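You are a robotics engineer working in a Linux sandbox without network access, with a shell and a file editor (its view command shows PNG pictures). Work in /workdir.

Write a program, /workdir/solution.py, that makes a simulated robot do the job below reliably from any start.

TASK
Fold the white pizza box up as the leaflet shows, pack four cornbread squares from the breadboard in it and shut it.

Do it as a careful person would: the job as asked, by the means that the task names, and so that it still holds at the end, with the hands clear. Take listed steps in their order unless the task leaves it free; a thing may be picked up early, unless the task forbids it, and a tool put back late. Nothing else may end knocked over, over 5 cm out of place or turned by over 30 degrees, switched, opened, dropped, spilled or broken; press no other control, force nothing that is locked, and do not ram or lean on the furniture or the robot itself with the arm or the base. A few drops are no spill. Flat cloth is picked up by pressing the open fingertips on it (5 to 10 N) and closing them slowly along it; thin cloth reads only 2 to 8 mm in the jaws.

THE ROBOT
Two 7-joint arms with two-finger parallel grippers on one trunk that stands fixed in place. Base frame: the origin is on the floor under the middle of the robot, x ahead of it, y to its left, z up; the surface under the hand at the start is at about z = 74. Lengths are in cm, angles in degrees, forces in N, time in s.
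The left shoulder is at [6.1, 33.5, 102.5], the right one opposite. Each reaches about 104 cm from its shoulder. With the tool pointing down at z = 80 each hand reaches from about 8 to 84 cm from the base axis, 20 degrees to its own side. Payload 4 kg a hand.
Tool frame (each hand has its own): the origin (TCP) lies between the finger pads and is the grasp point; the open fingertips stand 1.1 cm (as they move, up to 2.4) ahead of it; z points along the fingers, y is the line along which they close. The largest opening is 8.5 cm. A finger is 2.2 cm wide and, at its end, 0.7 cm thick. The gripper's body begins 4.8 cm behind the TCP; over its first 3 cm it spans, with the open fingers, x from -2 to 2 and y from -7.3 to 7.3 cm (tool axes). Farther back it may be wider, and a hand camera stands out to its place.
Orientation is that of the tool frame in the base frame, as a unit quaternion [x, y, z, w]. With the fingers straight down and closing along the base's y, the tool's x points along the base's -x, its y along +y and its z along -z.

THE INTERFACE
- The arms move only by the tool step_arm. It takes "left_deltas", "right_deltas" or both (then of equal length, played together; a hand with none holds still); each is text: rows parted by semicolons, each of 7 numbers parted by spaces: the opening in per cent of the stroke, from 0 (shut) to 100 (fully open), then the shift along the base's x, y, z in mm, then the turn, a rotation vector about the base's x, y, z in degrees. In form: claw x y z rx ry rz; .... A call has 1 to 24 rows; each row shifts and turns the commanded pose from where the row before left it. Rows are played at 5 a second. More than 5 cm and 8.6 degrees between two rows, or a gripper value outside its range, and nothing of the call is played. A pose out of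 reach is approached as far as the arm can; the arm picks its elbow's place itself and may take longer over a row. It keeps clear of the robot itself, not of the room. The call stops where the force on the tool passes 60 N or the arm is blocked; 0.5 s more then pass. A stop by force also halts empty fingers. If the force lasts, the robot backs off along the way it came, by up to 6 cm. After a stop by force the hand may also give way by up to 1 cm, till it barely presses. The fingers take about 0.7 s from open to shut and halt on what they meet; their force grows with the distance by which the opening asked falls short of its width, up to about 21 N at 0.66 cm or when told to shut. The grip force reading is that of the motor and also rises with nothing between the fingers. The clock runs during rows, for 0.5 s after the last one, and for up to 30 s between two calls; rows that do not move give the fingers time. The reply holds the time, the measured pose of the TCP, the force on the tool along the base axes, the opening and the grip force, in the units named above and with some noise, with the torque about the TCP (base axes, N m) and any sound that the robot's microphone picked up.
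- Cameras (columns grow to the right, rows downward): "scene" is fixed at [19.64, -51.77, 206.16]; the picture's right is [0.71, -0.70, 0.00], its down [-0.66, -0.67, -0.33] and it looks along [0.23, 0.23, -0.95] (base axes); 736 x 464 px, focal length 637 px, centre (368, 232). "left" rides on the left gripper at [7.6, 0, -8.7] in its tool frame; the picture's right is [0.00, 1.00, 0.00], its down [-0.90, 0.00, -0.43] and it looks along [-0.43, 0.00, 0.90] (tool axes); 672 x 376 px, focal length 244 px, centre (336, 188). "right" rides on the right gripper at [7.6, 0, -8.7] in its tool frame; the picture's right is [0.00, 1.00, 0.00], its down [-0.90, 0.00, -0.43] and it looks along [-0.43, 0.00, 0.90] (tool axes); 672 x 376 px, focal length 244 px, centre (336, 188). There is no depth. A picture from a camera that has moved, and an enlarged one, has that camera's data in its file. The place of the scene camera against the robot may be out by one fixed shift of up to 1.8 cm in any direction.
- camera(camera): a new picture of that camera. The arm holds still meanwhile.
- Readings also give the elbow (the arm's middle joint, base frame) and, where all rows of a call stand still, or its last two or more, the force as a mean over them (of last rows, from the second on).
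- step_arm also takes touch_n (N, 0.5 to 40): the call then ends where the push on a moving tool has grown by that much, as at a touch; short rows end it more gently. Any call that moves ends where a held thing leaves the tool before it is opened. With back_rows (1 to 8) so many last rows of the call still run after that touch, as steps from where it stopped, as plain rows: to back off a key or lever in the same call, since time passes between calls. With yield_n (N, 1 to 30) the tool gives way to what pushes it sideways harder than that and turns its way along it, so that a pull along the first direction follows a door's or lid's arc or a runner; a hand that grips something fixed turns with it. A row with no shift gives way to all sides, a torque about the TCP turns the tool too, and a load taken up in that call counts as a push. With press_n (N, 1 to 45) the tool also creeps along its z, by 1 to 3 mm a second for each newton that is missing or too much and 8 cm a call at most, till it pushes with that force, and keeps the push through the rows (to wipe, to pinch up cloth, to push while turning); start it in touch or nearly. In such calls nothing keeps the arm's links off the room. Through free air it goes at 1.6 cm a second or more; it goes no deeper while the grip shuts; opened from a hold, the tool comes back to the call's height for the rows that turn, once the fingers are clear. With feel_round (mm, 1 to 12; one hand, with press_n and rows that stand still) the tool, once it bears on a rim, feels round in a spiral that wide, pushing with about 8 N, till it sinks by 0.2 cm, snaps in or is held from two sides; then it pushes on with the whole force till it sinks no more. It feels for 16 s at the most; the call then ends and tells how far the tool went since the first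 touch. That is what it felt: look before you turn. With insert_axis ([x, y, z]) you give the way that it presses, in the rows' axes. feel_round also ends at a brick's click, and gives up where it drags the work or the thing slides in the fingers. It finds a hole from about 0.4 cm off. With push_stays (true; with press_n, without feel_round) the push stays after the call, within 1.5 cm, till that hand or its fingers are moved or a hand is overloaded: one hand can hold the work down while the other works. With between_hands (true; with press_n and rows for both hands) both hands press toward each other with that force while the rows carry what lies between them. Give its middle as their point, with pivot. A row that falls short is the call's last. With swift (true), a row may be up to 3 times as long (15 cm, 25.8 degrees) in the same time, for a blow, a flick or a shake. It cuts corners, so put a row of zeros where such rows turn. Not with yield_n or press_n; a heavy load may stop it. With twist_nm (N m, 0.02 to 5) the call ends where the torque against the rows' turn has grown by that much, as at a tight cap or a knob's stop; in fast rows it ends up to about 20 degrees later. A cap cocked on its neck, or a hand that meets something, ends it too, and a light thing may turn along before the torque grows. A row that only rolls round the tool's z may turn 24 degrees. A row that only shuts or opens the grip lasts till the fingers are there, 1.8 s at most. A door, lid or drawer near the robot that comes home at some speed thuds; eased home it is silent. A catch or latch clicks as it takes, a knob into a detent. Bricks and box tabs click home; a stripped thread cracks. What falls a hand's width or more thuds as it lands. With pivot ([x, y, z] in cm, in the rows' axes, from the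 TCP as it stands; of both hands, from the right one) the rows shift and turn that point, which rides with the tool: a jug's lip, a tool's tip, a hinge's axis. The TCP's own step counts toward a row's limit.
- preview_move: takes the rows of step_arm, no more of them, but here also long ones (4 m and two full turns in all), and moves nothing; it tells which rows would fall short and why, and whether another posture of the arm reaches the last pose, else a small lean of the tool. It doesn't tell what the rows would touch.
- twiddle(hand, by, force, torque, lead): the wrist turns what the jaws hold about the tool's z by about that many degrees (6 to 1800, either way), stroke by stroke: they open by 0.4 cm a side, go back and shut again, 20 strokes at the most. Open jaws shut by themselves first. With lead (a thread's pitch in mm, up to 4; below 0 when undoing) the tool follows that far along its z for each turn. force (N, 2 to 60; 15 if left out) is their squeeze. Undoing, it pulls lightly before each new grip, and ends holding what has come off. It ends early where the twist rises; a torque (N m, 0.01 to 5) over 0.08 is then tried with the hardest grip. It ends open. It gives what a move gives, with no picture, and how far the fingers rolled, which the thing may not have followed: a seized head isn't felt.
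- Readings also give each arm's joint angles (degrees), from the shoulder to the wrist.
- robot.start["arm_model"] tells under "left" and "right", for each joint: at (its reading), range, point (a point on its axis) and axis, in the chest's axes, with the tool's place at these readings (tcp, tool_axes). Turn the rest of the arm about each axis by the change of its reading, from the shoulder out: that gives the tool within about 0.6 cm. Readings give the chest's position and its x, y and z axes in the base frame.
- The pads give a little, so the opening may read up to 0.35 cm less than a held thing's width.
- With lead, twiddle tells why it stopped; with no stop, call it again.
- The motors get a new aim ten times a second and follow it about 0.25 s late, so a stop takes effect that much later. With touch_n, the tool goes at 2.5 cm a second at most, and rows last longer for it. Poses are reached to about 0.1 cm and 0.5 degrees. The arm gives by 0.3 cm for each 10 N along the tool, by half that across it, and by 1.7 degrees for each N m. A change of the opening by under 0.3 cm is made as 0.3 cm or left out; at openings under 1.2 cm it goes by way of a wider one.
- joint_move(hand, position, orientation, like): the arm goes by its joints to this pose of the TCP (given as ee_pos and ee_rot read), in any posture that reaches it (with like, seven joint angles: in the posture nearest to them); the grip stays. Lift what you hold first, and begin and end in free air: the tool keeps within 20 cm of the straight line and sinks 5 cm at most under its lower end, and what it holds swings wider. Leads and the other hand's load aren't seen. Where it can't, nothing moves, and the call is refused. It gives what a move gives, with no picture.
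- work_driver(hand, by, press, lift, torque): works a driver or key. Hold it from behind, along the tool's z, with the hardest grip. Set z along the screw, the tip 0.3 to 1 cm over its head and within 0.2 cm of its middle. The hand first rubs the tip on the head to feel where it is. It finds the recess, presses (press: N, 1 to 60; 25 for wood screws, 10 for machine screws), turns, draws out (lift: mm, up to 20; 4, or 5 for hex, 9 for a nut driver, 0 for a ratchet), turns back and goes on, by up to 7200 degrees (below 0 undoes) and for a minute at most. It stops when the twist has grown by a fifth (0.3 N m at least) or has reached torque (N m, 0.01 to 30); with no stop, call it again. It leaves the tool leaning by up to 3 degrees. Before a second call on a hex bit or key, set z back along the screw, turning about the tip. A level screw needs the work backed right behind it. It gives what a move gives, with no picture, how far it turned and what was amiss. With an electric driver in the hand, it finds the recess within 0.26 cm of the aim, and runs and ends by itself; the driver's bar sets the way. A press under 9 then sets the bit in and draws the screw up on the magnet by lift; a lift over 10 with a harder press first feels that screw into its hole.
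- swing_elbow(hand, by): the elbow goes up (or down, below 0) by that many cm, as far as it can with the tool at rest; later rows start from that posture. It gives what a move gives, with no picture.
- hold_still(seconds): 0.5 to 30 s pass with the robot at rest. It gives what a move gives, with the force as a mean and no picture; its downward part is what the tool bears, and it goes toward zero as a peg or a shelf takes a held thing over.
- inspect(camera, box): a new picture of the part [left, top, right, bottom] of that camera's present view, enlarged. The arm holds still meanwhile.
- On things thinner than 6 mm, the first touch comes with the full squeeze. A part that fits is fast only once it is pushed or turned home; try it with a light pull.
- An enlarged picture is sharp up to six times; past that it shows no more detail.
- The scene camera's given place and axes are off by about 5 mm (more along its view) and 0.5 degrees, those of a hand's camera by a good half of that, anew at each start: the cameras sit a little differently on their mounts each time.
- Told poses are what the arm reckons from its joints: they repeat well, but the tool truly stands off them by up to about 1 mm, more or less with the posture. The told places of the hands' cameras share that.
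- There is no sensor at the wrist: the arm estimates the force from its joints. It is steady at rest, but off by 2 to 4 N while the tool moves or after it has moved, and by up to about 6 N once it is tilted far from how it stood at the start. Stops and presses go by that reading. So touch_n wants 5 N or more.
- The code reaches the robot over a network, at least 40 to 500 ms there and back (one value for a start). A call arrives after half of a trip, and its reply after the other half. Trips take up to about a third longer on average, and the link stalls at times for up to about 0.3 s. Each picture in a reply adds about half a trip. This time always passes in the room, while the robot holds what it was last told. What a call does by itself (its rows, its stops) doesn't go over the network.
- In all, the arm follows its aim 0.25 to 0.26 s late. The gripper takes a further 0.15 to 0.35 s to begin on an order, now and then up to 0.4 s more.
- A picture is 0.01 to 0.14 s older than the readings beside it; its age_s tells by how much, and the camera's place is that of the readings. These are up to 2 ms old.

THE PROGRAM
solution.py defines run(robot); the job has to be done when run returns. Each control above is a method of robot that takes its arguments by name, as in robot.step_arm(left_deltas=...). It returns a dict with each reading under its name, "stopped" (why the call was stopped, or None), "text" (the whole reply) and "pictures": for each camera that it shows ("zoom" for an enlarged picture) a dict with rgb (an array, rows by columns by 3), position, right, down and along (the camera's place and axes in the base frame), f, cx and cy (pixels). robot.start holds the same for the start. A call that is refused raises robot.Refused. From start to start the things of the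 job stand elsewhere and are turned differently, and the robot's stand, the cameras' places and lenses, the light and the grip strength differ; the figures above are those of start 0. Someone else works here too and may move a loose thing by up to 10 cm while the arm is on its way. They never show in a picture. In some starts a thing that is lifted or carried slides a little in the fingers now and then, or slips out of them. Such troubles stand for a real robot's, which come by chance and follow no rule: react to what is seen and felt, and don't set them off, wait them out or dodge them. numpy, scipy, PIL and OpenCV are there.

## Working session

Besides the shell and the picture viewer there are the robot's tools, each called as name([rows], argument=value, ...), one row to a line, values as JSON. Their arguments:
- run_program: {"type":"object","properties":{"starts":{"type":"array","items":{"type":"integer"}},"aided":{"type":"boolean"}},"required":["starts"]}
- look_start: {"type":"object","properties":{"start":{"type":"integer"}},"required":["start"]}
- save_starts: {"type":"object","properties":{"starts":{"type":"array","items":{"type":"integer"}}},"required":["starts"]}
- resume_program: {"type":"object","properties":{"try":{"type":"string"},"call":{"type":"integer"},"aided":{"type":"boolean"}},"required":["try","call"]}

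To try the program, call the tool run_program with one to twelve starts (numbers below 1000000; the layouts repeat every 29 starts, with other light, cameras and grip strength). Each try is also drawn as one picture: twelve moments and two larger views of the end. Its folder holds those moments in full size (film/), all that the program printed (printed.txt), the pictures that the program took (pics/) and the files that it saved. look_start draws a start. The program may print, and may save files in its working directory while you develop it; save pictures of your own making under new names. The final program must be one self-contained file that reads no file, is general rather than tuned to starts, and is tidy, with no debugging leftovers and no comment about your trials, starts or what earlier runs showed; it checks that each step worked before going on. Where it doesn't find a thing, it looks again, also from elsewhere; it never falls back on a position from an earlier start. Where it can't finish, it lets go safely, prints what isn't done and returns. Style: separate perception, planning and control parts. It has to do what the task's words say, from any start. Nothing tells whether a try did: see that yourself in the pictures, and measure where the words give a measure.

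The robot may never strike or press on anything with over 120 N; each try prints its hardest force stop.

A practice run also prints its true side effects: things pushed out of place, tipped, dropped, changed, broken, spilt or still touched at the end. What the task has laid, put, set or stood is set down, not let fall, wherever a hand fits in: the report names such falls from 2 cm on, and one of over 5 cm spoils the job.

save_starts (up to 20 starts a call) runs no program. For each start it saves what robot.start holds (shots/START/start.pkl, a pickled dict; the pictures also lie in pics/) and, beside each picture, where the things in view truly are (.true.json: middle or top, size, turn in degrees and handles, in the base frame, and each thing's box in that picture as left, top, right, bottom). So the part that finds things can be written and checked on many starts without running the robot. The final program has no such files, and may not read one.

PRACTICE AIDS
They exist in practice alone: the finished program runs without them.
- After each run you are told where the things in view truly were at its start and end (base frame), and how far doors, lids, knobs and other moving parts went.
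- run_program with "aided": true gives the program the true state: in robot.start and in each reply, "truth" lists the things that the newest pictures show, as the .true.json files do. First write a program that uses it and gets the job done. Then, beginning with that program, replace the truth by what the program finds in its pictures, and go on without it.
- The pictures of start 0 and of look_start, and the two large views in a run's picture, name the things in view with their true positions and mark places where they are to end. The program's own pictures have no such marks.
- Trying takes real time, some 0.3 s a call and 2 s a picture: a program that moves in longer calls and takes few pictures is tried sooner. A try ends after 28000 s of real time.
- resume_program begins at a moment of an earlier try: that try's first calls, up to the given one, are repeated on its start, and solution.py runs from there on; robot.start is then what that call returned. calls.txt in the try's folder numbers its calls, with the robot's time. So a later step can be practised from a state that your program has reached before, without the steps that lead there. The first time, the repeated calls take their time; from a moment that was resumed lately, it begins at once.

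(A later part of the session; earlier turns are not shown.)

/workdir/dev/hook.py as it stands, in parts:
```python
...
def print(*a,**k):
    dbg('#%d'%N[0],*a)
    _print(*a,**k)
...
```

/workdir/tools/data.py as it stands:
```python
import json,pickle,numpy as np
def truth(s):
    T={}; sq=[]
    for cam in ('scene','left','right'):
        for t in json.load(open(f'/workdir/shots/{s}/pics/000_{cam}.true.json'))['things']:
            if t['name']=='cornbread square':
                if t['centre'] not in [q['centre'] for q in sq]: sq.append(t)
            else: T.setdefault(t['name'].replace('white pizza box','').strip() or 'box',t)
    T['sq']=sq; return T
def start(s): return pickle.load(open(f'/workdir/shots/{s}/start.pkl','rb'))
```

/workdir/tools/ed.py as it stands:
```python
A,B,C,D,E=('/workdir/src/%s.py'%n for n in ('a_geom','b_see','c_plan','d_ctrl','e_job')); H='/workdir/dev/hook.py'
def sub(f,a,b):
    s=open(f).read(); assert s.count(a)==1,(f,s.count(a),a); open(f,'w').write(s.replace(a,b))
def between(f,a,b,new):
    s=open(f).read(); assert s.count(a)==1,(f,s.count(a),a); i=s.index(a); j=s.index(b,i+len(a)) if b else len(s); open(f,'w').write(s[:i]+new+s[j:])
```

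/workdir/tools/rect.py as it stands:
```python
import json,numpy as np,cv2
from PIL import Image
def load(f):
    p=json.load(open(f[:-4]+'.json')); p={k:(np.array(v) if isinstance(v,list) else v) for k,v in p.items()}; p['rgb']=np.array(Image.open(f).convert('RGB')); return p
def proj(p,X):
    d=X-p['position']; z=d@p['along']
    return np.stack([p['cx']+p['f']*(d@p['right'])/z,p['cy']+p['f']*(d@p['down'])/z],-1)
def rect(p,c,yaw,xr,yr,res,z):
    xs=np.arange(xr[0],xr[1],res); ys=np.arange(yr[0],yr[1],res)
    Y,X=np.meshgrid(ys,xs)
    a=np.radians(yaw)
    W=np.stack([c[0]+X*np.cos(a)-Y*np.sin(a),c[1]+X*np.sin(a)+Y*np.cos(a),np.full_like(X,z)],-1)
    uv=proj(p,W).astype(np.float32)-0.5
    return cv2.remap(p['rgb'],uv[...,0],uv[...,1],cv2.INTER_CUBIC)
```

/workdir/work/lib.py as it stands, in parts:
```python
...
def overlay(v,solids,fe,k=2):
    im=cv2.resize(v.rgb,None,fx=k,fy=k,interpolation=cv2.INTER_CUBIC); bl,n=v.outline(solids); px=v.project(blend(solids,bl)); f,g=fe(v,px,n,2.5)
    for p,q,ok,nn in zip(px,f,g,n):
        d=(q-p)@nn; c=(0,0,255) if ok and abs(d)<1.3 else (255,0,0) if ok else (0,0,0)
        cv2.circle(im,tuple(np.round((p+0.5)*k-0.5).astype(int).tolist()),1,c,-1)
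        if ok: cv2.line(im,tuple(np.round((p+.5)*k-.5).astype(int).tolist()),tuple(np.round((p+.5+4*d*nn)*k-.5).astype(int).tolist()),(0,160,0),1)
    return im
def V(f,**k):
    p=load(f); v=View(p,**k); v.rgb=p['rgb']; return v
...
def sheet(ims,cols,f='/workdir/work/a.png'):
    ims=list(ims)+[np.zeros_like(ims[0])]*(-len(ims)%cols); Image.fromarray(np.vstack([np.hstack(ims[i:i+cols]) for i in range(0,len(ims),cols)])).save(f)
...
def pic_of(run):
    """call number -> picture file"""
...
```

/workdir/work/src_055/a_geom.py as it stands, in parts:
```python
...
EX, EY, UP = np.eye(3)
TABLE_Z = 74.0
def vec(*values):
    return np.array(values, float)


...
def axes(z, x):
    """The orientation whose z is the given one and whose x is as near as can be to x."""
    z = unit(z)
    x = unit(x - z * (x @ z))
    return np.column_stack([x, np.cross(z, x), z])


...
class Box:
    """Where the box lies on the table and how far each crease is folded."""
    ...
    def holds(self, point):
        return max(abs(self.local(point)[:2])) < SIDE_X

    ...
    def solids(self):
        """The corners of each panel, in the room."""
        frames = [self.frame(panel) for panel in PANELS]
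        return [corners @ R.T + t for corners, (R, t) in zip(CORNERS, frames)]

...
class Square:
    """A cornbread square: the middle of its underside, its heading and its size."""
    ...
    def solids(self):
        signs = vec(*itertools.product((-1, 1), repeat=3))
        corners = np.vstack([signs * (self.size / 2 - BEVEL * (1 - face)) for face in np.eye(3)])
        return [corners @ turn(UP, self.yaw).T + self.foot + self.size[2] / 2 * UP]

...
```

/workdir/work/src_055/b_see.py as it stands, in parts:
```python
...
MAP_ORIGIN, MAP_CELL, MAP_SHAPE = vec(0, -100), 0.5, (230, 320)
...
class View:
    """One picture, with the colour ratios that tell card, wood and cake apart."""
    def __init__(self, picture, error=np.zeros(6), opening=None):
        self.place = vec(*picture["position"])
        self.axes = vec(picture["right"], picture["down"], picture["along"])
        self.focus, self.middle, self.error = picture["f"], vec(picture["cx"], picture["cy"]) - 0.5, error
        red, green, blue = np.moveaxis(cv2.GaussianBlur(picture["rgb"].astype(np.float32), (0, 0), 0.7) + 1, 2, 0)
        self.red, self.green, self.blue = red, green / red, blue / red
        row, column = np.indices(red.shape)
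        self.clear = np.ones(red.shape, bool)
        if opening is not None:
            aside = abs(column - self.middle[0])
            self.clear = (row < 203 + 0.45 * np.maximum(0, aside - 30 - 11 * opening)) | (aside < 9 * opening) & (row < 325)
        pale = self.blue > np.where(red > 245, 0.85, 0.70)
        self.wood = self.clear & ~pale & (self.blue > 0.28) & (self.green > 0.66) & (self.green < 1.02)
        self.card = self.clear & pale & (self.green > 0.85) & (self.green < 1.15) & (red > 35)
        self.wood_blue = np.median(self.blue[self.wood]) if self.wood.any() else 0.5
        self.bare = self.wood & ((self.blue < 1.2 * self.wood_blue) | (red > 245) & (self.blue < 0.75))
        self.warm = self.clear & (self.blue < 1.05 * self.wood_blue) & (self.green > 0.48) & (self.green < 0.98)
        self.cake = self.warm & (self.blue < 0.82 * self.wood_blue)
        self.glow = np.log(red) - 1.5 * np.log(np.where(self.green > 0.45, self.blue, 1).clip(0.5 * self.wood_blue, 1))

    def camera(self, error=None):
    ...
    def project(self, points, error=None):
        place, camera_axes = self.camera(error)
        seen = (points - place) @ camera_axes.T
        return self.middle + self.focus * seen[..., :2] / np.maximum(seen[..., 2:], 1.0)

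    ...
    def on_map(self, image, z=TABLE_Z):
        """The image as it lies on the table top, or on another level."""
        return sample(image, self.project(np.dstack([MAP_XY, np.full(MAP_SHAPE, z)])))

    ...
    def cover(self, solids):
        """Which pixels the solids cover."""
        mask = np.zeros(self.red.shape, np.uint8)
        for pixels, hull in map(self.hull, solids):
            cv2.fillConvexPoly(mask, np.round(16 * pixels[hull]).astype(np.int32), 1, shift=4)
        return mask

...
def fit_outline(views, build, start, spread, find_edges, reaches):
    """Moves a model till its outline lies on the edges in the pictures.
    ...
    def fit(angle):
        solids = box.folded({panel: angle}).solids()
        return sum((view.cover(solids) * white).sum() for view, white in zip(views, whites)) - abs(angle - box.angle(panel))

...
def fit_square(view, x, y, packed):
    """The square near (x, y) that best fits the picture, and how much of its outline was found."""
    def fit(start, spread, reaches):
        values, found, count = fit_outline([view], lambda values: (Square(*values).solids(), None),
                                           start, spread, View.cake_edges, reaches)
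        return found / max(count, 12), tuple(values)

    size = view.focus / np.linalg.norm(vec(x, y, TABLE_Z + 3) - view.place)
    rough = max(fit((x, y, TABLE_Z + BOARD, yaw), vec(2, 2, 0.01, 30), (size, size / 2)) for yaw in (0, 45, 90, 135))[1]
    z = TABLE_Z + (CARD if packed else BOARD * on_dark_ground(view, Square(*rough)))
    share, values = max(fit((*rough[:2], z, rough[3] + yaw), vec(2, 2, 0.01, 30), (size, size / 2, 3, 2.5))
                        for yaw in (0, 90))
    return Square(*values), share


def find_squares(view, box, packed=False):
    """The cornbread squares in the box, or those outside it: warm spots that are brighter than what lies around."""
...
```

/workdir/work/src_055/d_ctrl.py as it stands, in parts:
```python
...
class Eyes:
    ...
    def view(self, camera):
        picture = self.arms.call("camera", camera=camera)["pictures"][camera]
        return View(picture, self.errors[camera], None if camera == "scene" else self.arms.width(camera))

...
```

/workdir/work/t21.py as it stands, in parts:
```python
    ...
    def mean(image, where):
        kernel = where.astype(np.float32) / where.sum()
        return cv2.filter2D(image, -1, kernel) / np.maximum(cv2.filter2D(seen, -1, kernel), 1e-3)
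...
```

```bash
cd /workdir && for s in 33 37 39 40 41; do echo == $s; grep -n "Trying again" runs/055_start$s/log.txt; done; for s in 37 39; do c=$(grep -o "^#[0-9]* Trying again, because a move was cut" runs/055_start$s/log.txt | head -1 | tr -dc 0-9); tools/lg 055_start$s "$((c-8))-$((c+1))" x | cut -c1-330; done
```

```text
== 33
534:#431 Trying again, because the square is no longer where it was.
== 37
469:#382 Trying again, because a move was cut short (stopped in row 11 (left hand): the force on the tool changed by as much as was asked; the commanded pose now lies on the row's line, as far along as the tool got).
578:#469 Trying again, because the left hand finds nothing to hold down.
== 39
466:#380 Trying again, because the square is no longer where it was.
494:#400 Trying again, because a move was cut short (stopped in row 13 (left hand): the force on the tool changed by as much as was asked; the commanded pose now lies on the row's line, as far along as the tool got).
== 40
489:#397 Trying again, because the square slipped out.
== 41
466:#380 Trying again, because the square is no longer where it was.
498:#405 Trying again, because the square slipped out.
608:#493 Trying again, because the left hand finds nothing to hold down.
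641:#520 Trying again, because the left hand finds nothing to hold down.
674:#547 Trying again, because the left hand finds nothing to hold down.
728:#589 Trying again, because the left hand finds nothing to hold down.
   squares [(43.7, -4.8, 74.3, 30)] true [(43.6, -4.8, 75.8, 31), (68.4, 25.2, 76.5, 95), (60.1, 16.3, 76.5, 93), (59.3, 24.3, 76.5, 98)]
#375 t=855 view_from/travel L e(0,0,0) F(1,0,-1) w0.00/16 | (39.2 -4.1 210)
   squares [(59.4, 24.2, 75.0, 99), (60.3, 16.3, 75.0, 95), (68.5, 25.2, 75.0, 96)] true [(43.6, -4.8, 75.8, 31), (68.4, 25.2, 76.5, 95), (60.1, 16.3, 76.5, 93), (59.3, 24.3, 76.5, 98)]
#377 t=857 transfer/travel L e(0,0,0) F(0,0,0) w6.11/0 | (39.2 -4.1 210)
   squares [(59.4, 24.2, 75.0, 97), (68.6, 25.2, 75.0, 96)] true [(68.4, 25.2, 76.5, 95), (60.1, 16.3, 76.5, 93), (59.3, 24.3, 76.5, 98)]
#379 t=859 take/travel L e(0,0,0) F(0,-1,1) w6.11/0 | (39.2 -4.1 210) SQ[(66.4,20.2,76.5,95,0)]
#380 t=862 take/lower L e(0,0.1,-1.5) F(0,0,2) w6.11/1 | (39.2 -4.1 210) stopped in row 11 (left hand): the force on the tool changed by as much as was asked
   joints [9.7, 50.4, 3.1, 76.6, -0.5, 43.2, -12.9] [-24.7, 9.4, 4.2, 101.2, -0.8, 69.7, 29.1]
#381 t=863 take/leave_square L e(0,0,0) F(0,0,2) w6.11/1 | (39.2 -4.1 210)
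#382 t=864 take/leave_square L e(-0.1,0.1,-0.1) F(1,-1,0) w6.11/0 | (39.2 -4.1 210) SQ[(66.4,20.2,76.5,96,0)]
#382 Trying again, because a move was cut short (stopped in row 11 (left hand): the force on the tool changed by as much as was asked
#383 t=865 let_go/unload L e(0,0.1,-0.1) F(1,-1,0) w6.11/0 | (39.2 -4.1 210)
   squares [(51.5, -19.2, 74.3, 4)] true [(51.4, -19.2, 75.8, 4), (66.1, 3.3, 76.5, 120), (60.7, 7.1, 76.5, 126), (68.4, 12.2, 76.5, 123)]
#393 t=903 view_from/travel L e(0,0,0) F(0,1,0) w0.00/22 | (47.7 -15.6 184)
   squares [(66.0, 3.2, 75.0, 119), (68.3, 12.3, 75.0, 123)] true [(51.4, -19.2, 75.8, 4), (66.1, 3.3, 76.5, 120), (60.7, 7.1, 76.5, 126), (68.4, 12.2, 76.5, 123)]
#395 t=906 transfer/travel L e(0,0,0) F(1,1,1) w6.07/0 | (47.7 -15.6 184)
   squares [(65.9, 3.2, 75.0, 120), (68.2, 12.2, 75.0, 122)] true [(51.4, -19.2, 75.8, 4), (66.1, 3.3, 76.5, 120), (60.7, 7.1, 76.5, 126), (68.4, 12.2, 76.5, 123)]
#397 t=908 take/travel L e(0,0,0) F(2,1,-1) w6.07/0 | (47.7 -15.6 184)
#398 t=912 take/lower L e(0,-0.1,-2.1) F(-1,1,1) w6.07/0 | (47.7 -15.6 184) stopped in row 13 (left hand): the force on the tool changed by as much as was asked
   joints [33.9, 59.1, 7.9, 58.3, 2.4, 57.9, -61.2] [-25.2, 9.3, 3.8, 101.3, -0.9, 69.5, 29.2]
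#399 t=913 take/leave_square L e(0,0,0) F(-1,1,1) w6.07/1 | (47.7 -15.6 184)
#400 t=914 take/leave_square L e(0,0.1,0) F(1,0,0) w6.07/0 | (47.7 -15.6 184) SQ[(60.7,7.2,76.5,126,0)]
#400 Trying again, because a move was cut short (stopped in row 13 (left hand): the force on the tool changed by as much as was asked
#401 t=915 let_go/unload L e(0,0.1,-0.1) F(0,1,0) w6.07/0 | (47.7 -15.6 184)
```

```bash
cd /workdir && for p in "33 431" "39 380" "41 380"; do set -- $p; tools/lg 055_start$1 "$(($2-3))-$2" x | grep squares| cut -c1-330; done; cat > work/t20.py <<'EOF'
exec(open('/workdir/work/lib.py').read())
a=pic_of('055_start39'); b=pic_of('055_start33'); c=pic_of('055_start41')
ims=[load(f)['rgb'] for f in (a[394],a[396],b[431],c[380])]
sheet(ims,2)
EOF
python3 work/t20.py
```

```text
   squares [(59.9, 0.7, 75.0, 97), (69.0, 1.5, 75.0, 92)] true [(49.0, -21.3, 75.8, 5), (42.2, -21.9, 75.8, 5), (69.1, 1.4, 76.5, 92), (59.9, 0.6, 76.5, 98)]
   squares [(60.0, 0.7, 75.0, 98)] true [(42.2, -21.9, 75.8, 5), (69.1, 1.4, 76.5, 92), (59.9, 0.6, 76.5, 98)]
   squares [(60.5, 7.1, 75.0, 126), (65.0, 0.4, 75.0, 120), (68.3, 12.2, 75.0, 123)] true [(51.4, -19.2, 75.8, 4), (65.1, 0.4, 76.5, 121), (60.7, 7.1, 76.5, 126), (68.4, 12.2, 76.5, 123)]
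   squares [(68.2, 12.2, 75.0, 122)] true [(51.4, -19.2, 75.8, 4), (66.1, 3.3, 76.5, 120), (60.7, 7.1, 76.5, 126), (68.4, 12.2, 76.5, 123)]
   squares [(60.9, 15.6, 75.0, 166), (63.4, 24.2, 75.0, 164), (68.5, 13.4, 75.0, 161)] true [(44.5, -5.6, 75.8, 30), (63.5, 24.3, 76.5, 163), (68.7, 13.3, 76.5, 161), (61.0, 15.5, 76.5, 166)]
   squares [] true [(44.5, -5.6, 75.8, 30), (63.5, 24.3, 76.5, 163), (68.7, 13.3, 76.5, 161), (61.0, 15.5, 76.5, 166)]
```

View /workdir/work/a.png

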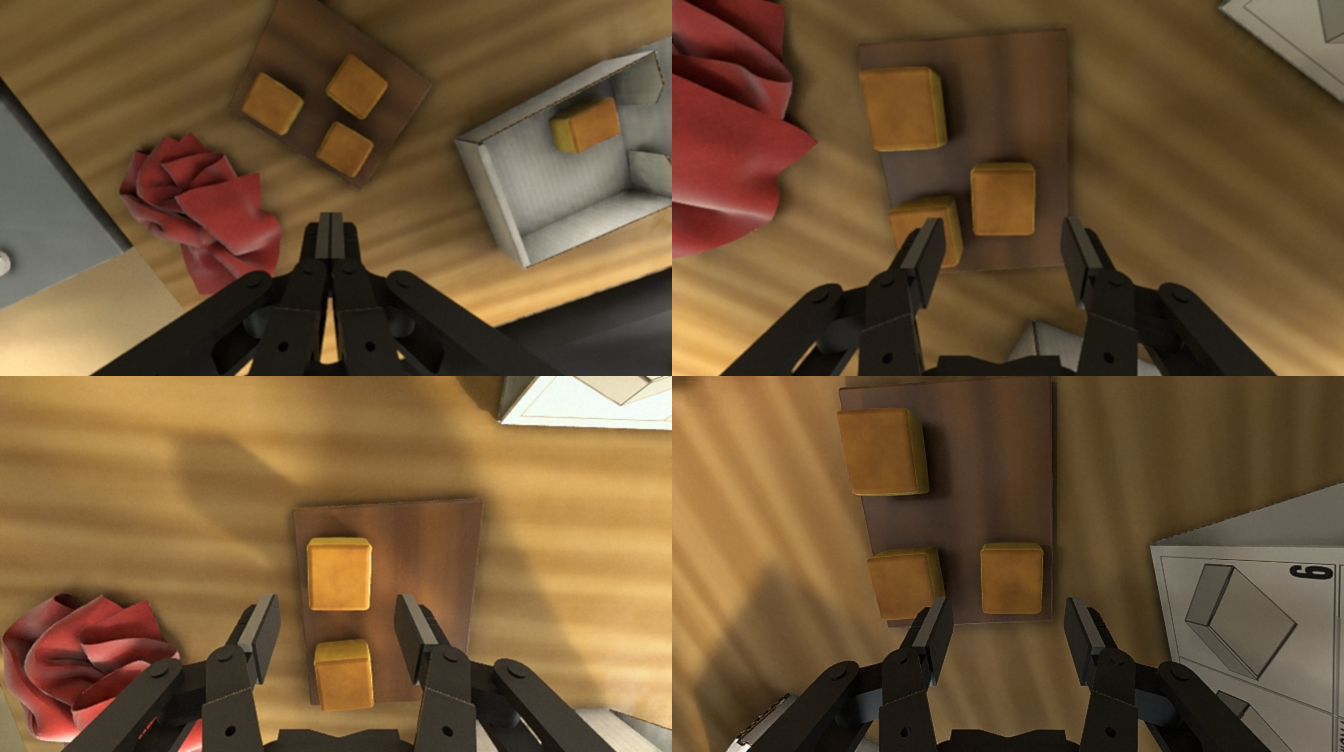

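```bash
cd /workdir && cat > work/sqset.py <<'EOF'
exec(open('/workdir/work/lib.py').read())
import re,pickle,os
items=[]
for run in sorted(glob.glob('/workdir/runs/05[05]_start*/')+glob.glob('/workdir/runs/048_start*/')+glob.glob('/workdir/runs/05[6-9]_start*/')+glob.glob('/workdir/runs/06*_start*/')):
    run=run.split('/')[-2]
    if not os.path.exists(f'/workdir/runs/{run}/log.txt'): continue
    P=pic_of(run); L=open(f'/workdir/runs/{run}/log.txt').read()
    sts=sorted(int(f.split('_')[-1][:-4]) for f in glob.glob(f'/workdir/runs/{run}/state_*.pkl')); seen=set()
    for m in re.finditer(r'#(\d+) pic left (\S+)\n   squares (.*) true (.*)',L):
        c=int(m[1]); prev=[k for k in sts if k<c]
        if not prev or c not in P: continue
        d=pickle.load(open(f'/workdir/runs/{run}/state_{prev[-1]}.pkl','rb'))
        kind='again' if 'again' in m[2] else 'packed' if 'packed' in m[2] else 'loose'
        key=(kind,m[4])
        if key in seen: continue
        seen.add(key)
        items.append(dict(run=run,call=c,f=P[c],err=d['errors']['left'],box=d['box'],kind=kind,true=eval(m[4])))
pickle.dump(items,open('/workdir/work/sqset.pkl','wb')); print(len(items),{k:sum(i['kind']==k for i in items) for k in ('again','loose','packed')})
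EOF
python3 work/sqset.py; cat > work/sqtest.py <<'EOF'
exec(open('/workdir/work/lib.py').read())
import pickle
items=pickle.load(open('/workdir/work/sqset.pkl','rb')); kinds=sys.argv[1].split(',')
for kind in kinds:
    E=[];miss=0;n=0;fp=0;t0=time.time()
    for it in [i for i in items if i['kind']==kind]:
        w=6.1 if kind=='again' else 0; v=V(it['f'],error=it['err'],opening=w); B=Box(*it['box']); packed=kind=='packed'
        r=find_squares(v,B,packed); T=[t for t in it['true'] if B.holds(vec(*t[:3]))==packed]
        for t in T:
            cov=v.cover(Square(t[0],t[1],t[2]-1.5,t[3]).solids())>0
            px=v.project(Square(t[0],t[1],t[2]-1.5,t[3]).solids()[0]); inside=(px>0).all() and (px<(672,376)).all()
            full=inside and cov.any() and v.clear[cov].mean()>0.97
            q=min(r,key=lambda q:np.linalg.norm(q.foot[:2]-t[:2]),default=None)
            ok=q is not None and np.linalg.norm(q.foot[:2]-t[:2])<1.5
            n+=full
            if ok:
                e=[*(q.foot-vec(t[0],t[1],t[2]-1.5)),(q.yaw-t[3]+90)%180-90]; 
                if full: E.append(e)
                if max(map(abs,e[:3]))>(0.55 if not packed else 0.8) or abs(e[3])>6 and not packed: print('  off',it['run'],it['call'],np.round(e,1),'full' if full else 'part')
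            elif full or packed: miss+=1; print('  MISS',it['run'],it['call'],t)
        for q in r:
            if all(np.linalg.norm(q.foot[:2]-t[:2])>1.5 for t in it['true']): fp+=1; print('  FALSE',it['run'],it['call'],q.foot.round(1))
    E=np.array(E); print(kind,'n',n,'miss',miss,'false',fp,'rms',np.sqrt((E[:,:3]**2).mean(0)).round(2),'yaw med',np.median(abs(E[:,3])).round(1),'%.0fs'%(time.time()-t0))
EOF
(python3 work/sqtest.py again > work/o1.txt & python3 work/sqtest.py loose,packed > work/o2.txt; wait); cat work/o1.txt work/o2.txt
```

```text
241 {'again': 49, 'loose': 91, 'packed': 101}
  MISS 055_start33 431 (69.1, 1.4, 76.5, 92)
  off 055_start33 446 [-0.4 -0.3  0.  89.9] full
  off 055_start36 379 [ 0.6 -0.2  0.  -0.5] part
  MISS 055_start36 379 (73.2, 12.7, 76.5, 82)
  off 055_start36 395 [ 0.6 -0.2  0.  -0.6] part
  MISS 055_start36 395 (73.2, 12.7, 76.5, 82)
  off 055_start37 358 [  0.4  -0.3   0.  -89.4] part
  MISS 055_start39 380 (66.1, 3.3, 76.5, 120)
  MISS 055_start41 380 (63.5, 24.3, 76.5, 163)
  MISS 055_start41 380 (68.7, 13.3, 76.5, 161)
  MISS 055_start51 357 (76.4, 16.1, 76.5, 94)
  off 055_start57 412 [ 0.1  0.6 -0.  -4.5] part
  off 055_start57 431 [ 0.3  0.6  0.  -0.3] full
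again n 53 miss 7 false 0 rms [0.18 0.19 0.  ] yaw med 0.5 25s
  MISS 050_start44 387 (63.6, 3.9, 76.5, 103)
  MISS 050_start46 410 (57.6, 3.8, 79.5, 63)
  MISS 050_start46 410 (57.0, 5.3, 76.5, 85)
  MISS 050_start46 426 (57.7, 3.8, 79.5, 60)
  MISS 050_start46 426 (57.1, 5.4, 76.5, 83)
  MISS 050_start46 464 (56.8, 3.2, 79.5, 60)
  off 050_start46 464 [0.6 0.6 1.  0.9] part
  MISS 050_start46 464 (56.2, 4.3, 76.5, 78)
  MISS 050_start53 421 (61.4, 6.1, 76.5, 86)
  MISS 055_start33 391 (69.1, 1.4, 76.5, 92)
  MISS 055_start33 410 (69.1, 1.4, 76.5, 92)
  MISS 055_start36 357 (64.0, 13.8, 76.5, 85)
  off 055_start36 377 [ 0.   0.5  0.  90. ] full
  MISS 055_start39 359 (65.1, 0.4, 76.5, 121)
  MISS 055_start39 394 (60.7, 7.1, 76.5, 126)
  MISS 055_start57 371 (75.2, -1.8, 76.5, 82)
  MISS 055_start57 410 (75.2, -1.8, 76.5, 82)
loose n 219 miss 15 false 0 rms [0.13 0.14 0.01] yaw med 0.6 39s
  MISS 050_start46 386 (42.6, -16.8, 96.2, 68)
  FALSE 050_start46 386 [ 38.9 -13.5  74.3]
  MISS 050_start46 408 (42.6, -16.8, 96.0, 68)
  FALSE 050_start46 408 [ 38.8 -13.9  74.3]
packed n 176 miss 2 false 2 rms [0.12 0.14 0.  ] yaw med 0.6 34s
```

```bash
cd /workdir && cat > work/t23.py <<'EOF'
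exec(open('/workdir/work/lib.py').read())
items={(i['run'],i['call']):i for i in pickle.load(open('/workdir/work/sqset.pkl','rb'))}
ims=[]
for run,c,t in (('050_start44',387,(63.6,3.9)),('050_start53',421,(61.4,6.1)),('055_start33',391,(69.1,1.4)),('055_start36',357,(64.0,13.8)),('055_start39',359,(65.1,0.4)),('055_start39',394,(60.7,7.1)),('055_start57',371,(75.2,-1.8)),('055_start36',377,(63.1,5.9)),('055_start33',431,(69.1,1.4)),('055_start41',380,(63.5,24.3))):
    it=items[run,c]; v=V(it['f'],opening=6.1*(it['kind']=='again'),error=it['err'])
    level = TABLE_Z + 2.5
    seen, glow, cake = (v.on_map(image, level) for image in (v.clear, v.glow * v.clear, v.cake))
    radius = np.linalg.norm(np.indices((21, 21)) - 10, axis=0) * MAP_CELL
    def mean(image, where):
        kernel = where.astype(np.float32) / where.sum()
        return cv2.filter2D(image, -1, kernel) / np.maximum(cv2.filter2D(seen, -1, kernel), 1e-3)
    disc, ring = radius < 2.1, (radius > 3.4) & (radius < 4.6)
    i,j=np.round((vec(*t)-MAP_ORIGIN)/MAP_CELL).astype(int)
    s,sh=fit_square(v,*t,False)
    print(run,c,'wood_blue %.2f cake %.2f contrast %.2f blue %.2f'%(v.wood_blue,mean(cake,disc)[i,j],(mean(glow,disc)-mean(glow,ring))[i,j],v.on_map(v.blue,level)[i,j]),s.foot.round(2),round(s.yaw),round(sh,2))
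    k=4; H=150
    im=overlay(v,s.solids(),View.cake_edges,k); c0=(v.project(s.foot+1.5*UP)*k).astype(int)
    im=np.pad(im,((H,H),(H,H),(0,0))); ims.append(im[c0[1]:c0[1]+2*H,c0[0]:c0[0]+2*H])
sheet(ims,5)
EOF
python3 work/t23.py
```

```text
050_start44 387 wood_blue 0.36 cake 0.99 contrast 1.27 blue 0.20 [63.95  3.92 75.  ] 105 0.61
050_start53 421 wood_blue 0.44 cake 0.95 contrast 1.23 blue 0.28 [61.27  6.16 75.  ] 87 0.56
055_start33 391 wood_blue 0.43 cake 0.95 contrast 1.35 blue 0.27 [69.05  1.49 75.  ] 92 0.53
055_start36 357 wood_blue 0.41 cake 1.00 contrast 1.44 blue 0.25 [64.01 13.31 75.  ] -4 0.6
055_start39 359 wood_blue 0.43 cake 1.00 contrast 1.35 blue 0.25 [65.06  0.34 75.  ] 120 0.59
055_start39 394 wood_blue 0.44 cake 1.00 contrast 1.19 blue 0.28 [60.54  7.09 75.  ] 126 0.58
055_start57 371 wood_blue 0.39 cake 0.97 contrast 1.18 blue 0.24 [75.3  -1.27 75.  ] 82 0.63
055_start36 377 wood_blue 0.41 cake 1.00 contrast 1.23 blue 0.25 [63.12  6.38 75.  ] 170 0.7
055_start33 431 wood_blue 0.43 cake 1.00 contrast 1.26 blue 0.27 [69.06  1.43 75.  ] 92 0.55
055_start41 380 wood_blue 0.44 cake 1.00 contrast 1.07 blue 0.30 [63.68 23.69 75.  ] 163 0.51
```

View /workdir/work/a.png

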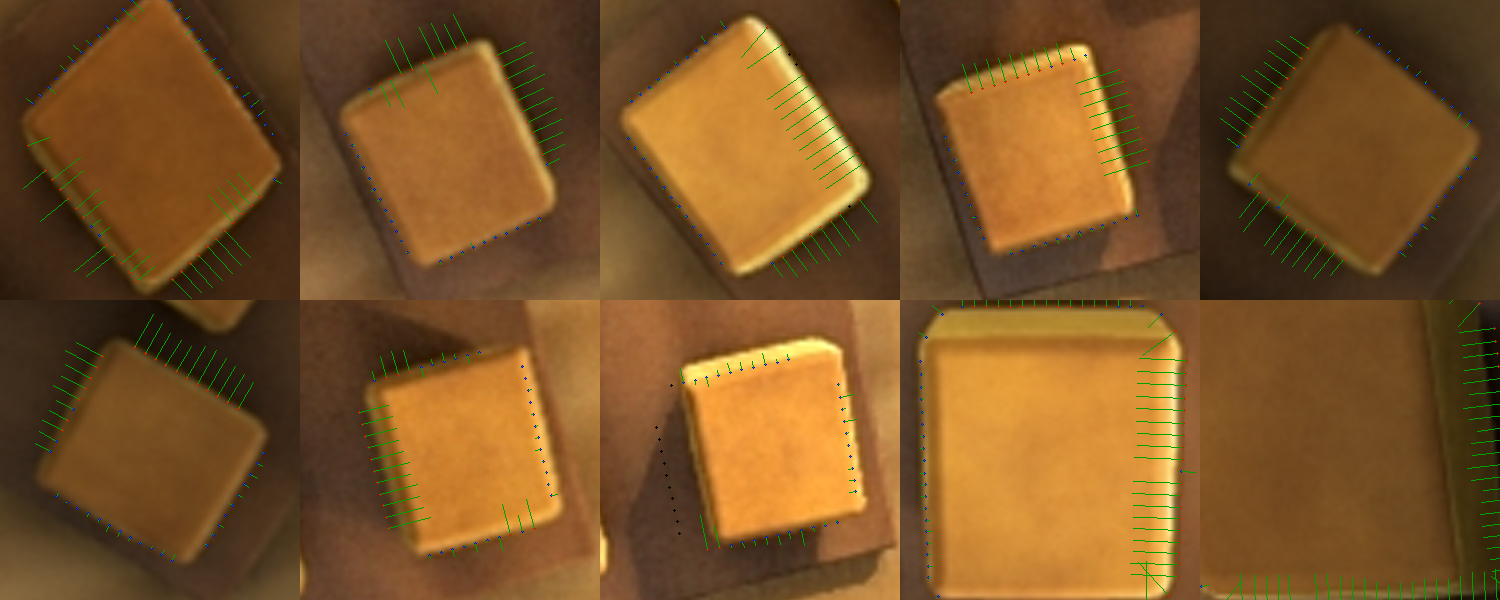

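```bash
cd /workdir && cat > work/t24.py <<'EOF'
exec(open('/workdir/work/lib.py').read())
items=[i for i in pickle.load(open('/workdir/work/sqset.pkl','rb')) if i['kind']!='packed' and i['run']!='050_start46']
cases=[]
for it in items:
    v=V(it['f'],opening=6.1*(it['kind']=='again'),error=it['err']); B=Box(*it['box'])
    for t in it['true']:
        s=Square(t[0],t[1],t[2]-1.5,t[3]); cov=v.cover(s.solids())>0; px=v.project(s.solids()[0])
        if not B.holds(s.foot) and (px>0).all() and (px<(672,376)).all() and v.clear[cov].mean()>0.97: cases.append((it,s))
cases=cases[int(sys.argv[1])::2]
def glow(rgb,v,a,k):
    r,g,b=np.moveaxis(cv2.GaussianBlur(rgb.astype(np.float32),(0,0),0.7)+1,2,0)
    m=a*r+(1-a)*g/0.65
    return np.log(m)-k*np.log(np.where(g/r>0.45,b/m,1).clip(0.5*v.wood_blue,1))
R={}
for it,s in cases:
    v=V(it['f'],opening=6.1*(it['kind']=='again'),error=it['err'])
    for a,k,zs in ((1,1.5,.01),(1,1.5,.5),(.5,1.5,.5),(0,1.5,.5),(.5,.8,.5),(0,.8,.5),(0.5,0.3,.5)):
        v.glow=glow(v.rgb,v,a,k); size=v.focus/np.linalg.norm(s.foot+2*UP-v.place)
        p,f,c=fit_outline([v],lambda p:(Square(*p).solids(),None),(s.foot[0]+.3,s.foot[1]-.3,75,s.yaw+5),vec(2,2,zs,30),View.cake_edges,(size,size/2,3,2.5))
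        e=p[:3]-s.foot; e-=v.axes[2]*e[2]/v.axes[2][2]
        R.setdefault((a,k,zs),[]).append((f/c,np.hypot(*e[:2]),abs(p[3]-s.yaw),it['kind']=='again'))
for key,r in R.items():
    r=np.array(r); print(key,len(r),'share pct1/5/50',np.percentile(r[:,0],(1,5,50)).round(2),'err 50/95/max',np.percentile(r[:,1],(50,95,100)).round(2),'again',np.percentile(r[r[:,3]>0,1],(50,95,100)).round(2),'yaw',np.percentile(r[:,2],(50,95,100)).round(1))
EOF
(python3 work/t24.py 0 > work/o1.txt & python3 work/t24.py 1 > work/o2.txt; wait); cat work/o1.txt work/o2.txt
```

```text
(1, 1.5, 0.01) 129 share pct1/5/50 [0.53 0.56 0.88] err 50/95/max [0.17 0.38 0.69] again [0.22 0.43 0.63] yaw [0.5 1.7 2.9]
(1, 1.5, 0.5) 129 share pct1/5/50 [0.55 0.71 0.93] err 50/95/max [0.18 0.39 0.69] again [0.2  0.39 0.53] yaw [0.4 1.6 2.5]
(0.5, 1.5, 0.5) 129 share pct1/5/50 [0.61 0.75 1.  ] err 50/95/max [0.18 0.36 0.73] again [0.16 0.36 0.44] yaw [0.4 1.2 1.7]
(0, 1.5, 0.5) 129 share pct1/5/50 [0.7  0.81 1.  ] err 50/95/max [0.18 0.33 0.45] again [0.16 0.35 0.45] yaw [0.3 1.  1.8]
(0.5, 0.8, 0.5) 129 share pct1/5/50 [0.71 0.84 1.  ] err 50/95/max [0.16 0.29 0.44] again [0.16 0.35 0.44] yaw [0.3 1.  1.3]
(0, 0.8, 0.5) 129 share pct1/5/50 [0.7  0.82 1.  ] err 50/95/max [0.17 0.29 0.45] again [0.17 0.36 0.45] yaw [0.3 0.9 1.3]
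(0.5, 0.3, 0.5) 129 share pct1/5/50 [0.7  0.79 1.  ] err 50/95/max [0.16 0.31 0.45] again [0.16 0.36 0.45] yaw [0.3 0.9 1.5]
(1, 1.5, 0.01) 129 share pct1/5/50 [0.53 0.6  0.88] err 50/95/max [0.17 0.31 0.41] again [0.19 0.36 0.41] yaw [0.6 1.8 4.9]
(1, 1.5, 0.5) 129 share pct1/5/50 [0.59 0.66 0.92] err 50/95/max [0.17 0.36 0.58] again [0.19 0.36 0.5 ] yaw [0.4 1.5 3.9]
(0.5, 1.5, 0.5) 129 share pct1/5/50 [0.61 0.83 1.  ] err 50/95/max [0.17 0.31 0.4 ] again [0.18 0.31 0.37] yaw [0.4 1.2 1.8]
(0, 1.5, 0.5) 129 share pct1/5/50 [0.69 0.9  1.  ] err 50/95/max [0.17 0.31 0.42] again [0.19 0.32 0.38] yaw [0.3 1.1 1.3]
(0.5, 0.8, 0.5) 129 share pct1/5/50 [0.82 0.92 1.  ] err 50/95/max [0.17 0.31 0.42] again [0.19 0.35 0.38] yaw [0.3 0.9 1.7]
(0, 0.8, 0.5) 129 share pct1/5/50 [0.79 0.88 1.  ] err 50/95/max [0.17 0.31 0.4 ] again [0.2  0.35 0.39] yaw [0.3 1.  1.9]
(0.5, 0.3, 0.5) 129 share pct1/5/50 [0.74 0.81 1.  ] err 50/95/max [0.16 0.33 0.39] again [0.2  0.37 0.39] yaw [0.3 1.  3.3]
```

```bash
cd /workdir && python3 - <<'EOF'
import sys; sys.path.insert(0,'tools')
from ed import *
sub(B,"""        self.glow = np.log(red) - 1.5 * np.log(np.where(self.green > 0.45, self.blue, 1).clip(0.5 * self.wood_blue, 1))
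""","""        yellow = 0.5 + 0.77 * self.green
        self.glow = np.log(red * yellow / np.where(self.green > 0.45, self.blue / yellow, 1).clip(0.5 * self.wood_blue, 1))
""")
sub(B,"""    share, values = max(fit((*rough[:2], z, rough[3] + yaw), vec(2, 2, 0.01, 30), (size, size / 2, 3, 2.5))
                        for yaw in (0, 90))
    return Square(*values), share
""","""    share, (*foot, yaw) = max(fit((*rough[:2], z, rough[3] + yaw), vec(2, 2, 0.5, 30), (size, size / 2, 3, 2.5))
                              for yaw in (0, 90))
    return Square(*(foot + (z - foot[2]) / view.axes[2, 2] * view.axes[2]), yaw), share
""")
sub(B,'''    """The square near (x, y) that best fits the picture, and how much of its outline was found."""
''','''    """The square near (x, y) that best fits the picture, and how much of its outline was found.

    Its height is left free in the fit, to take up the camera's error along its view.
    """
''')
EOF
(python3 work/sqtest.py again > work/o1.txt & python3 work/sqtest.py loose,packed > work/o2.txt; wait); cat work/o1.txt work/o2.txt
```

```text
again n 53 miss 0 false 0 rms [0.14 0.17 0.  ] yaw med 0.3 20s
  MISS 050_start46 410 (57.6, 3.8, 79.5, 63)
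  MISS 050_start46 410 (57.0, 5.3, 76.5, 85)
  off 050_start46 426 [-0.6  1.2 -3.  23. ] full
  off 050_start46 464 [ 0.5 -0.6 -3.   0.9] full
  off 050_start46 464 [0.3 0.5 1.  2.1] part
  MISS 050_start46 464 (56.2, 4.3, 76.5, 78)
loose n 219 miss 3 false 0 rms [0.13 0.17 0.29] yaw med 0.4 37s
  MISS 050_start46 386 (42.6, -16.8, 96.2, 68)
  FALSE 050_start46 386 [ 38.9 -13.6  74.3]
  MISS 050_start46 408 (42.6, -16.8, 96.0, 68)
  FALSE 050_start46 408 [ 38.7 -14.   74.3]
packed n 176 miss 2 false 2 rms [0.15 0.14 0.  ] yaw med 0.6 38s
```

```bash
cd /workdir; tools/lg 055_start41 '484-494' fw,wt,iw,bw,J | cut -c1-260; echo; tools/lg 055_start41 '608-625' fw,wt,iw,bw | cut -c1-260; echo; for s in 33 38 46; do grep "hold_down/press" runs/055_start$s/log.txt | tail -6 | cut -c1-70; done; grep -n "SEEN" -A1 runs/055_start41/log.txt | tail -24 | cut -c1-220
```

```text
#484 t=1237 shut R e(0.1,0,0) F(-3,-1,1) w7.56/0 J[(24,6,6,105,-1,69,-18) (-25,78,-14,41,-25,107,49)] | (39.8 -4.2 209) bw=40 fw=89 wt=86
#485 t=1241 hold_down/travel L e(0,0,0) F(1,-1,0) w0.00/15 R e(0.1,0,0) F(-2,0,1) w7.56/0 J[(107,34,18,137,81,36,-164) (-25,79,-14,41,-25,107,49)] | (39.8 -4.2 209) fw=89 iw=93 wt=86
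#488 t=1244 hold_down/press L e(0,0,0) F(2,-2,-2) w0.00/15 R e(0.1,0,0) F(-2,1,1) w7.56/0 J[(98,40,14,136,95,36,-175) (-25,79,-14,41,-25,107,49)] | (39.8 -4.2 209) fw=89 iw=93 wt=86
#489 t=1245 hold_down/press L e(0,0,0.4) F(0,1,8) w0.00/15 R e(0.1,0,0) F(-2,0,1) w7.56/0 J[(75,43,-16,136,96,57,-175) (-25,79,-14,41,-25,107,49)] | (39.8 -4.2 209) fw=90 iw=93 wt=86
#490 t=1246 hold_down/press L e(0.1,-0.2,0.8) F(2,0,12) w0.00/15 R e(0.1,0,0) F(-2,0,1) w7.56/0 J[(64,48,-33,136,96,71,-175) (-25,79,-14,41,-25,107,49)] | (39.8 -4.2 209) fw=89 iw=93 wt=86
#491 t=1248 hold_down/press L e(0.1,0,0.2) F(0,-1,2) w0.00/15 R e(0,0,0) F(-2,1,0) w7.56/0 J[(57,54,-43,136,98,80,-176) (-25,79,-14,41,-25,107,49)] | (40.0 -4.4 210) SQ[(44.7,-5.8,75.8,30,0),(38.3,-8.5,75.8,30,
#492 t=1249 hold_down/press L e(0,0,0.1) F(2,0,2) w0.00/15 R e(0.1,0,0) F(-2,1,0) w7.56/0 J[(49,66,-58,136,99,97,-175) (-25,79,-14,41,-25,107,49)] | (40.0 -4.5 210) SQ[(44.8,-5.9,75.8,30,0),(38.3,-8.6,75.8,30,0
#493 t=1250 hold_down/press L e(0,0,0.1) F(1,0,1) w0.00/16 R e(0,0,0) F(-2,1,0) w7.56/0 J[(47,72,-62,136,100,104,-175) (-25,79,-14,41,-25,107,49)] | (40.0 -4.5 210) fw=89 iw=93 wt=86
#493 Trying again, because the left hand finds nothing to hold down.
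#494 t=1252 let_go/unload L e(0,0,0.1) F(0,-1,1) w0.00/15 R e(0.1,0,0) F(-2,1,0) w7.56/0 J[(47,73,-64,136,100,106,-175) (-25,79,-14,41,-25,107,49)] | (40.0 -4.5 210) fw=89 iw=93 wt=86

#608 t=1522 hold_down/travel L e(0,0,0) F(3,-1,-1) w0.00/16 R e(0,-0.1,0) F(-3,0,0) w7.56/0 | (39.6 -4.6 211) fw=89 iw=94 wt=85
#611 t=1525 hold_down/press L e(0,0.1,0) F(0,-1,0) w0.00/16 R e(0,-0.1,0) F(-3,1,0) w7.56/0 | (39.6 -4.6 211) fw=89 iw=94 wt=85
#612 t=1526 hold_down/press L e(0,0.1,0.4) F(1,0,8) w0.00/15 R e(0,0,0) F(-3,0,0) w7.56/0 | (39.6 -4.6 211) fw=89 iw=94 wt=85
#613 t=1527 hold_down/press L e(0.1,0,0.8) F(1,0,17) w0.00/15 R e(-0.1,-0.1,0) F(-2,1,0) w7.56/0 | (39.6 -4.6 211) fw=89 iw=94 wt=85
#614 t=1528 hold_down/press L e(0.1,0,0.9) F(2,0,19) w0.00/15 R e(-0.1,0,0) F(-2,0,0) w7.56/0 | (39.6 -4.6 211) fw=89 iw=94 wt=85
#615 t=1530 hold_down/press L e(0,-0.1,0.9) F(0,1,20) w0.00/16 R e(-0.1,0,0) F(-2,0,0) w7.56/0 | (39.6 -4.6 211) fw=90 iw=94 wt=85
#616 t=1531 hold_down/press L e(0,-0.2,0.9) F(0,-2,21) w0.00/15 R e(-0.1,-0.1,0) F(-2,0,0) w7.56/0 | (39.6 -4.6 211) fw=89 iw=94 wt=85
#618 t=1533 shut L e(0,-0.2,0.9) F(0,-2,21) w0.00/15 R e(0,0,0) F(-3,0,0) w7.56/0 | (39.6 -4.6 211) fw=89 iw=94 wt=85
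#619 t=1539 shut L e(0,-0.1,0.9) F(0,-2,21) w0.00/15 R e(0,-0.1,0) F(-1,0,1) w7.56/0 | (39.6 -4.6 211) SQ[(40.8,0.2,75.8,30,0)] bw=81 fw=89 iw=94 wt=85
#620 t=1544 shut L e(0,-0.1,0.9) F(0,-2,21) w0.00/15 R e(-0.1,-0.1,0) F(-3,0,2) w7.60/1 | (39.6 -4.6 211) SQ[(44.2,-5.6,75.8,30,0)] bw=90 fw=89 iw=94 wt=85
#621 t=1546 shut L e(0,-0.1,0.9) F(1,-2,20) w0.00/16 R e(0.1,-0.2,0) F(0,-1,1) w7.56/0 | (39.6 -4.6 211) bw=90 fw=89 iw=94 wt=85
#622 t=1548 shut/lift_off L e(0,0.1,0) F(3,-2,-2) w0.00/15 R e(0.1,0,0) F(-1,-1,1) w7.60/0 | (39.6 -4.5 211) SQ[(44.2,-5.6,75.8,31,0)] bw=90 fw=89 iw=94 wt=85
#623 t=1549 shut/lift_off L e(0,0.1,0) F(0,-1,0) w0.00/16 R e(0,0,0) F(-1,0,1) w7.60/1 | (39.6 -4.5 211) bw=90 wt=85
#624 t=1555 shut/travel L e(0,0,0) F(2,-1,-1) w0.00/15 R e(0.1,0,0) F(-1,-1,1) w7.56/0 | (39.6 -4.5 211) bw=90 wt=85
#625 t=1556 shut L e(0,0,0) F(0,0,0) w0.00/15 R e(0.1,0,0) F(-2,-1,1) w7.56/0 | (39.6 -4.5 211) bw=90 wt=85

#490 t=1108 hold_down/press L e(0,0.1,-0.1) F(-1,-1,0) w0.00/25 R e(0,
#491 t=1109 hold_down/press L e(0.2,0,0.5) F(0,-1,7) w0.00/24 R e(0,0,
#492 t=1110 hold_down/press L e(0.2,-0.1,0.9) F(0,0,14) w0.00/24 R e(0
#493 t=1111 hold_down/press L e(0.2,-0.3,1.2) F(-1,0,20) w0.00/26 R e(
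#494 t=1112 hold_down/press L e(0.2,-0.3,1.3) F(-1,-1,20) w0.00/25 R e
#495 t=1113 hold_down/press L e(0.2,-0.3,1.3) F(-1,0,22) w0.00/25 R e(
#446 t=994 hold_down/press L e(0,-0.1,0) F(0,1,3) w0.00/28 R e(0.1,0.1
#447 t=995 hold_down/press L e(0.1,-0.1,0.4) F(-1,0,11) w0.00/29 R e(0
#448 t=996 hold_down/press L e(0.3,-0.1,0.9) F(0,1,21) w0.00/28 R e(0.
#449 t=997 hold_down/press L e(0.3,-0.1,1) F(0,1,23) w0.00/29 R e(0.1,
#450 t=998 hold_down/press L e(0.3,-0.2,1) F(0,1,25) w0.00/28 R e(0.1,
#451 t=999 hold_down/press L e(0.3,-0.2,1) F(0,1,23) w0.00/29 R e(0.1,
#494 t=1143 hold_down/press L e(0,-0.1,0.1) F(-2,0,-2) w0.00/32 R e(0,
#495 t=1144 hold_down/press L e(0,-0.1,0.5) F(-1,0,6) w0.00/32 R e(0,0
#496 t=1145 hold_down/press L e(0.1,-0.2,1) F(-2,0,15) w0.00/32 R e(0,
#497 t=1146 hold_down/press L e(0.2,-0.3,1.2) F(-2,-1,18) w0.00/32 R e
#498 t=1147 hold_down/press L e(0.2,-0.3,1.2) F(-2,0,18) w0.00/32 R e(
#499 t=1148 hold_down/press L e(0.2,-0.3,1.2) F(0,0,18) w0.00/32 R e(0
--
510:#415 SEEN t=1068 (39.6 -3.8 209) bw=37 fw=95 iw=95 l=2 lbe=83 lf=48 lfe=90 llw=100 ls=93 rbe=83 rfe=90 rlw=96 rs=92 wt=85
511-     TRUE (39.7 -4.2 209) fw=89 iw=93 ls=89 lf=47 rlw=94 wt=86
--
593:#482 SEEN t=1227 (39.6 -3.8 209) bw=37 fw=94 iw=95 l=2 lbe=83 lf=49 lfe=90 llw=100 ls=93 rbe=83 rfe=90 rlw=96 rs=92 wt=85
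594-     TRUE (39.8 -4.2 209) fw=89 iw=93 ls=89 lf=47 rlw=94 wt=86
--
626:#509 SEEN t=1289 (39.9 -4.2 210) bw=36 fw=94 iw=95 l=1 lbe=83 lf=49 lfe=90 llw=101 ls=93 rbe=83 rfe=90 rlw=96 rs=92 wt=85
627-     TRUE (40.0 -4.5 210) fw=89 iw=93 ls=89 lf=47 rlw=94 wt=86
--
659:#536 SEEN t=1350 (40.1 -4.6 211) bw=35 fw=95 iw=95 l=1 lbe=83 lf=48 lfe=90 llw=100 ls=93 rbe=83 rfe=90 rlw=96 rs=92 wt=85
660-     TRUE (40.3 -5.0 211) fw=89 iw=94 ls=89 lf=47 rlw=94 wt=85
--
692:#563 SEEN t=1411 (40.4 -4.9 212) bw=35 fw=95 iw=95 l=1 lbe=83 lf=48 lfe=90 llw=100 ls=93 rbe=83 rfe=90 rlw=96 rs=92 wt=85
693-     TRUE (40.5 -5.3 212) fw=89 iw=94 ls=89 lf=47 rlw=94 wt=85
--
713:#578 SEEN t=1448 (39.1 -3.9 210) bw=34 fw=94 iw=95 l=2 lbe=83 lf=49 lfe=90 llw=100 ls=93 rbe=83 rfe=90 rlw=96 rs=92 wt=85
714-     TRUE (39.3 -4.3 210) fw=89 iw=94 ls=89 lf=47 rlw=94 wt=85
--
746:#605 SEEN t=1509 (39.5 -4.2 211) bw=34 fw=94 iw=95 l=2 lbe=83 lf=49 lfe=90 llw=101 ls=94 rbe=83 rfe=90 rlw=96 rs=92 wt=85
747-     TRUE (39.6 -4.6 211) fw=89 iw=94 ls=89 lf=47 rlw=94 wt=85
--
788:#641 SEEN t=1598 (39.3 -3.9 211) bw=84 fw=92 iw=95 l=95 lbe=83 lf=88 lfe=90 llw=100 ls=95 rbe=83 rfe=90 rlw=95 rs=95 wt=85
789-     TRUE (39.4 -4.1 211) fw=89 iw=94 llw=94 ls=89 l=93 lf=86 wt=85
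```

```bash
cd /workdir && cat > work/t25.py <<'EOF'
import re,glob,sys,numpy as np
for run in sorted(glob.glob('/workdir/runs/%s_start*/'%sys.argv[1])):
    L=open(run+'log.txt').read(); out=[]
    for m in re.finditer(r'#(\d+) SEEN t=\d+ \((.*?)\) (.*)\n\s+TRUE \((.*?)\) (.*)',L):
        e=np.array(m[2].split(),float); t=np.array(m[4].split(),float); E=dict(re.findall(r'(\w+)=(-?\d+)',m[3])); T=dict(re.findall(r'(\w+)=(-?\d+)',m[5]))
        a=np.radians(t[2]); d=e[:2]-t[:2]; loc=(d@(np.cos(a),np.sin(a)),d@(-np.sin(a),np.cos(a)))
        if 'fw' in E: out.append('(%.1f %.1f %s)'%(*loc,' '.join('%s%+d'%(k,int(E[k])-int(T[k])) for k in ('fw','bw','ls') if k in E and k in T)))
    print(run[-3:-1],*out[:7])
EOF
python3 work/t25.py 055
```

```text
31 (-0.0 -0.1 ) (-0.0 -0.1 fw+1 ls+3) (-0.0 -0.1 fw+1 ls+3) (-0.1 -0.2 fw+1 ls+3) (-0.1 -0.3 fw+4 ls+3) (-0.1 -0.5 fw+6 ls+4) (-0.1 -0.5 fw+6 ls+3)
33 (-0.1 0.0 fw+1) (-0.1 0.0 ) (0.0 0.0 ) (-0.1 0.1 ) (-0.1 0.0 ) (-0.0 -0.3 ) (-0.1 -0.3 bw-3)
35 (0.1 -0.2 ) (0.0 -0.2 fw+1) (0.2 -0.1 fw+1) (0.1 -0.1 fw+2) (0.1 -0.4 fw+4) (0.1 -0.4 fw+6) (0.1 -0.4 fw+5)
36 (-0.2 -0.1 ) (-0.1 -0.1 ) (-0.1 -0.1 ) (-0.2 -0.0 ) (-0.1 0.2 bw-1) (-0.1 0.2 bw+0) (-0.1 0.2 bw+0)
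37 (-0.1 -0.1 ) (-0.1 -0.0 fw+1 ls+3) (-0.1 -0.0 fw+1 ls+3) (-0.1 -0.0 fw+0 ls+3) (-0.1 -0.4 fw+5 ls+3) (-0.1 -0.5 fw+5 ls+3) (-0.1 -0.5 fw+6 ls+3)
38 (0.0 -0.1 ) (-0.1 -0.2 fw+2) (-0.0 -0.1 fw+2) (-0.1 -0.2 fw+2) (-0.0 -0.4 fw+5) (0.1 -0.5 fw+6) (-0.0 -0.5 fw+6)
39 (0.0 0.0 ls+3) (0.1 -0.0 fw+1) (0.0 0.0 fw+1) (0.1 -0.0 fw+1) (0.1 -0.0 fw+1) (0.0 0.2 fw-1 bw-1) (0.0 0.2 fw-1 bw-2)
40 (0.0 -0.1 ) (0.1 -0.1 fw+1) (-0.0 -0.1 fw+1 ls+3) (-0.0 -0.1 fw+0) (-0.0 -0.1 fw+1) (-0.1 -0.5 fw+5) (0.0 -0.5 fw+5)
41 (0.0 -0.1 ) (-0.1 -0.1 fw+2 ls+3) (0.0 -0.1 fw+2 ls+3) (0.1 -0.0 fw+2 ls+3) (0.0 -0.4 fw+5 ls+3) (-0.1 -0.4 fw+5 ls+4) (-0.1 -0.4 fw+5 ls+4)
46 (-0.0 -0.2 ) (-0.0 -0.1 fw+2) (0.0 -0.1 ) (0.1 0.0 ) (0.0 -0.1 ) (0.1 -0.2 ) (-0.1 -0.4 bw-1)
51 (-0.2 -0.2 ) (-0.2 -0.2 ) (-0.1 -0.2 ) (-0.1 0.1 ) (-0.3 -0.2 bw-2) (-0.4 -0.5 bw-5) (-0.4 -0.4 bw-6)
57 (-0.1 -0.2 ) (-0.1 -0.2 ) (-0.1 -0.2 ) (0.0 -0.3 ) (-0.1 -0.5 ) (-0.0 -0.6 bw-3) (0.0 -0.5 bw-4)
```

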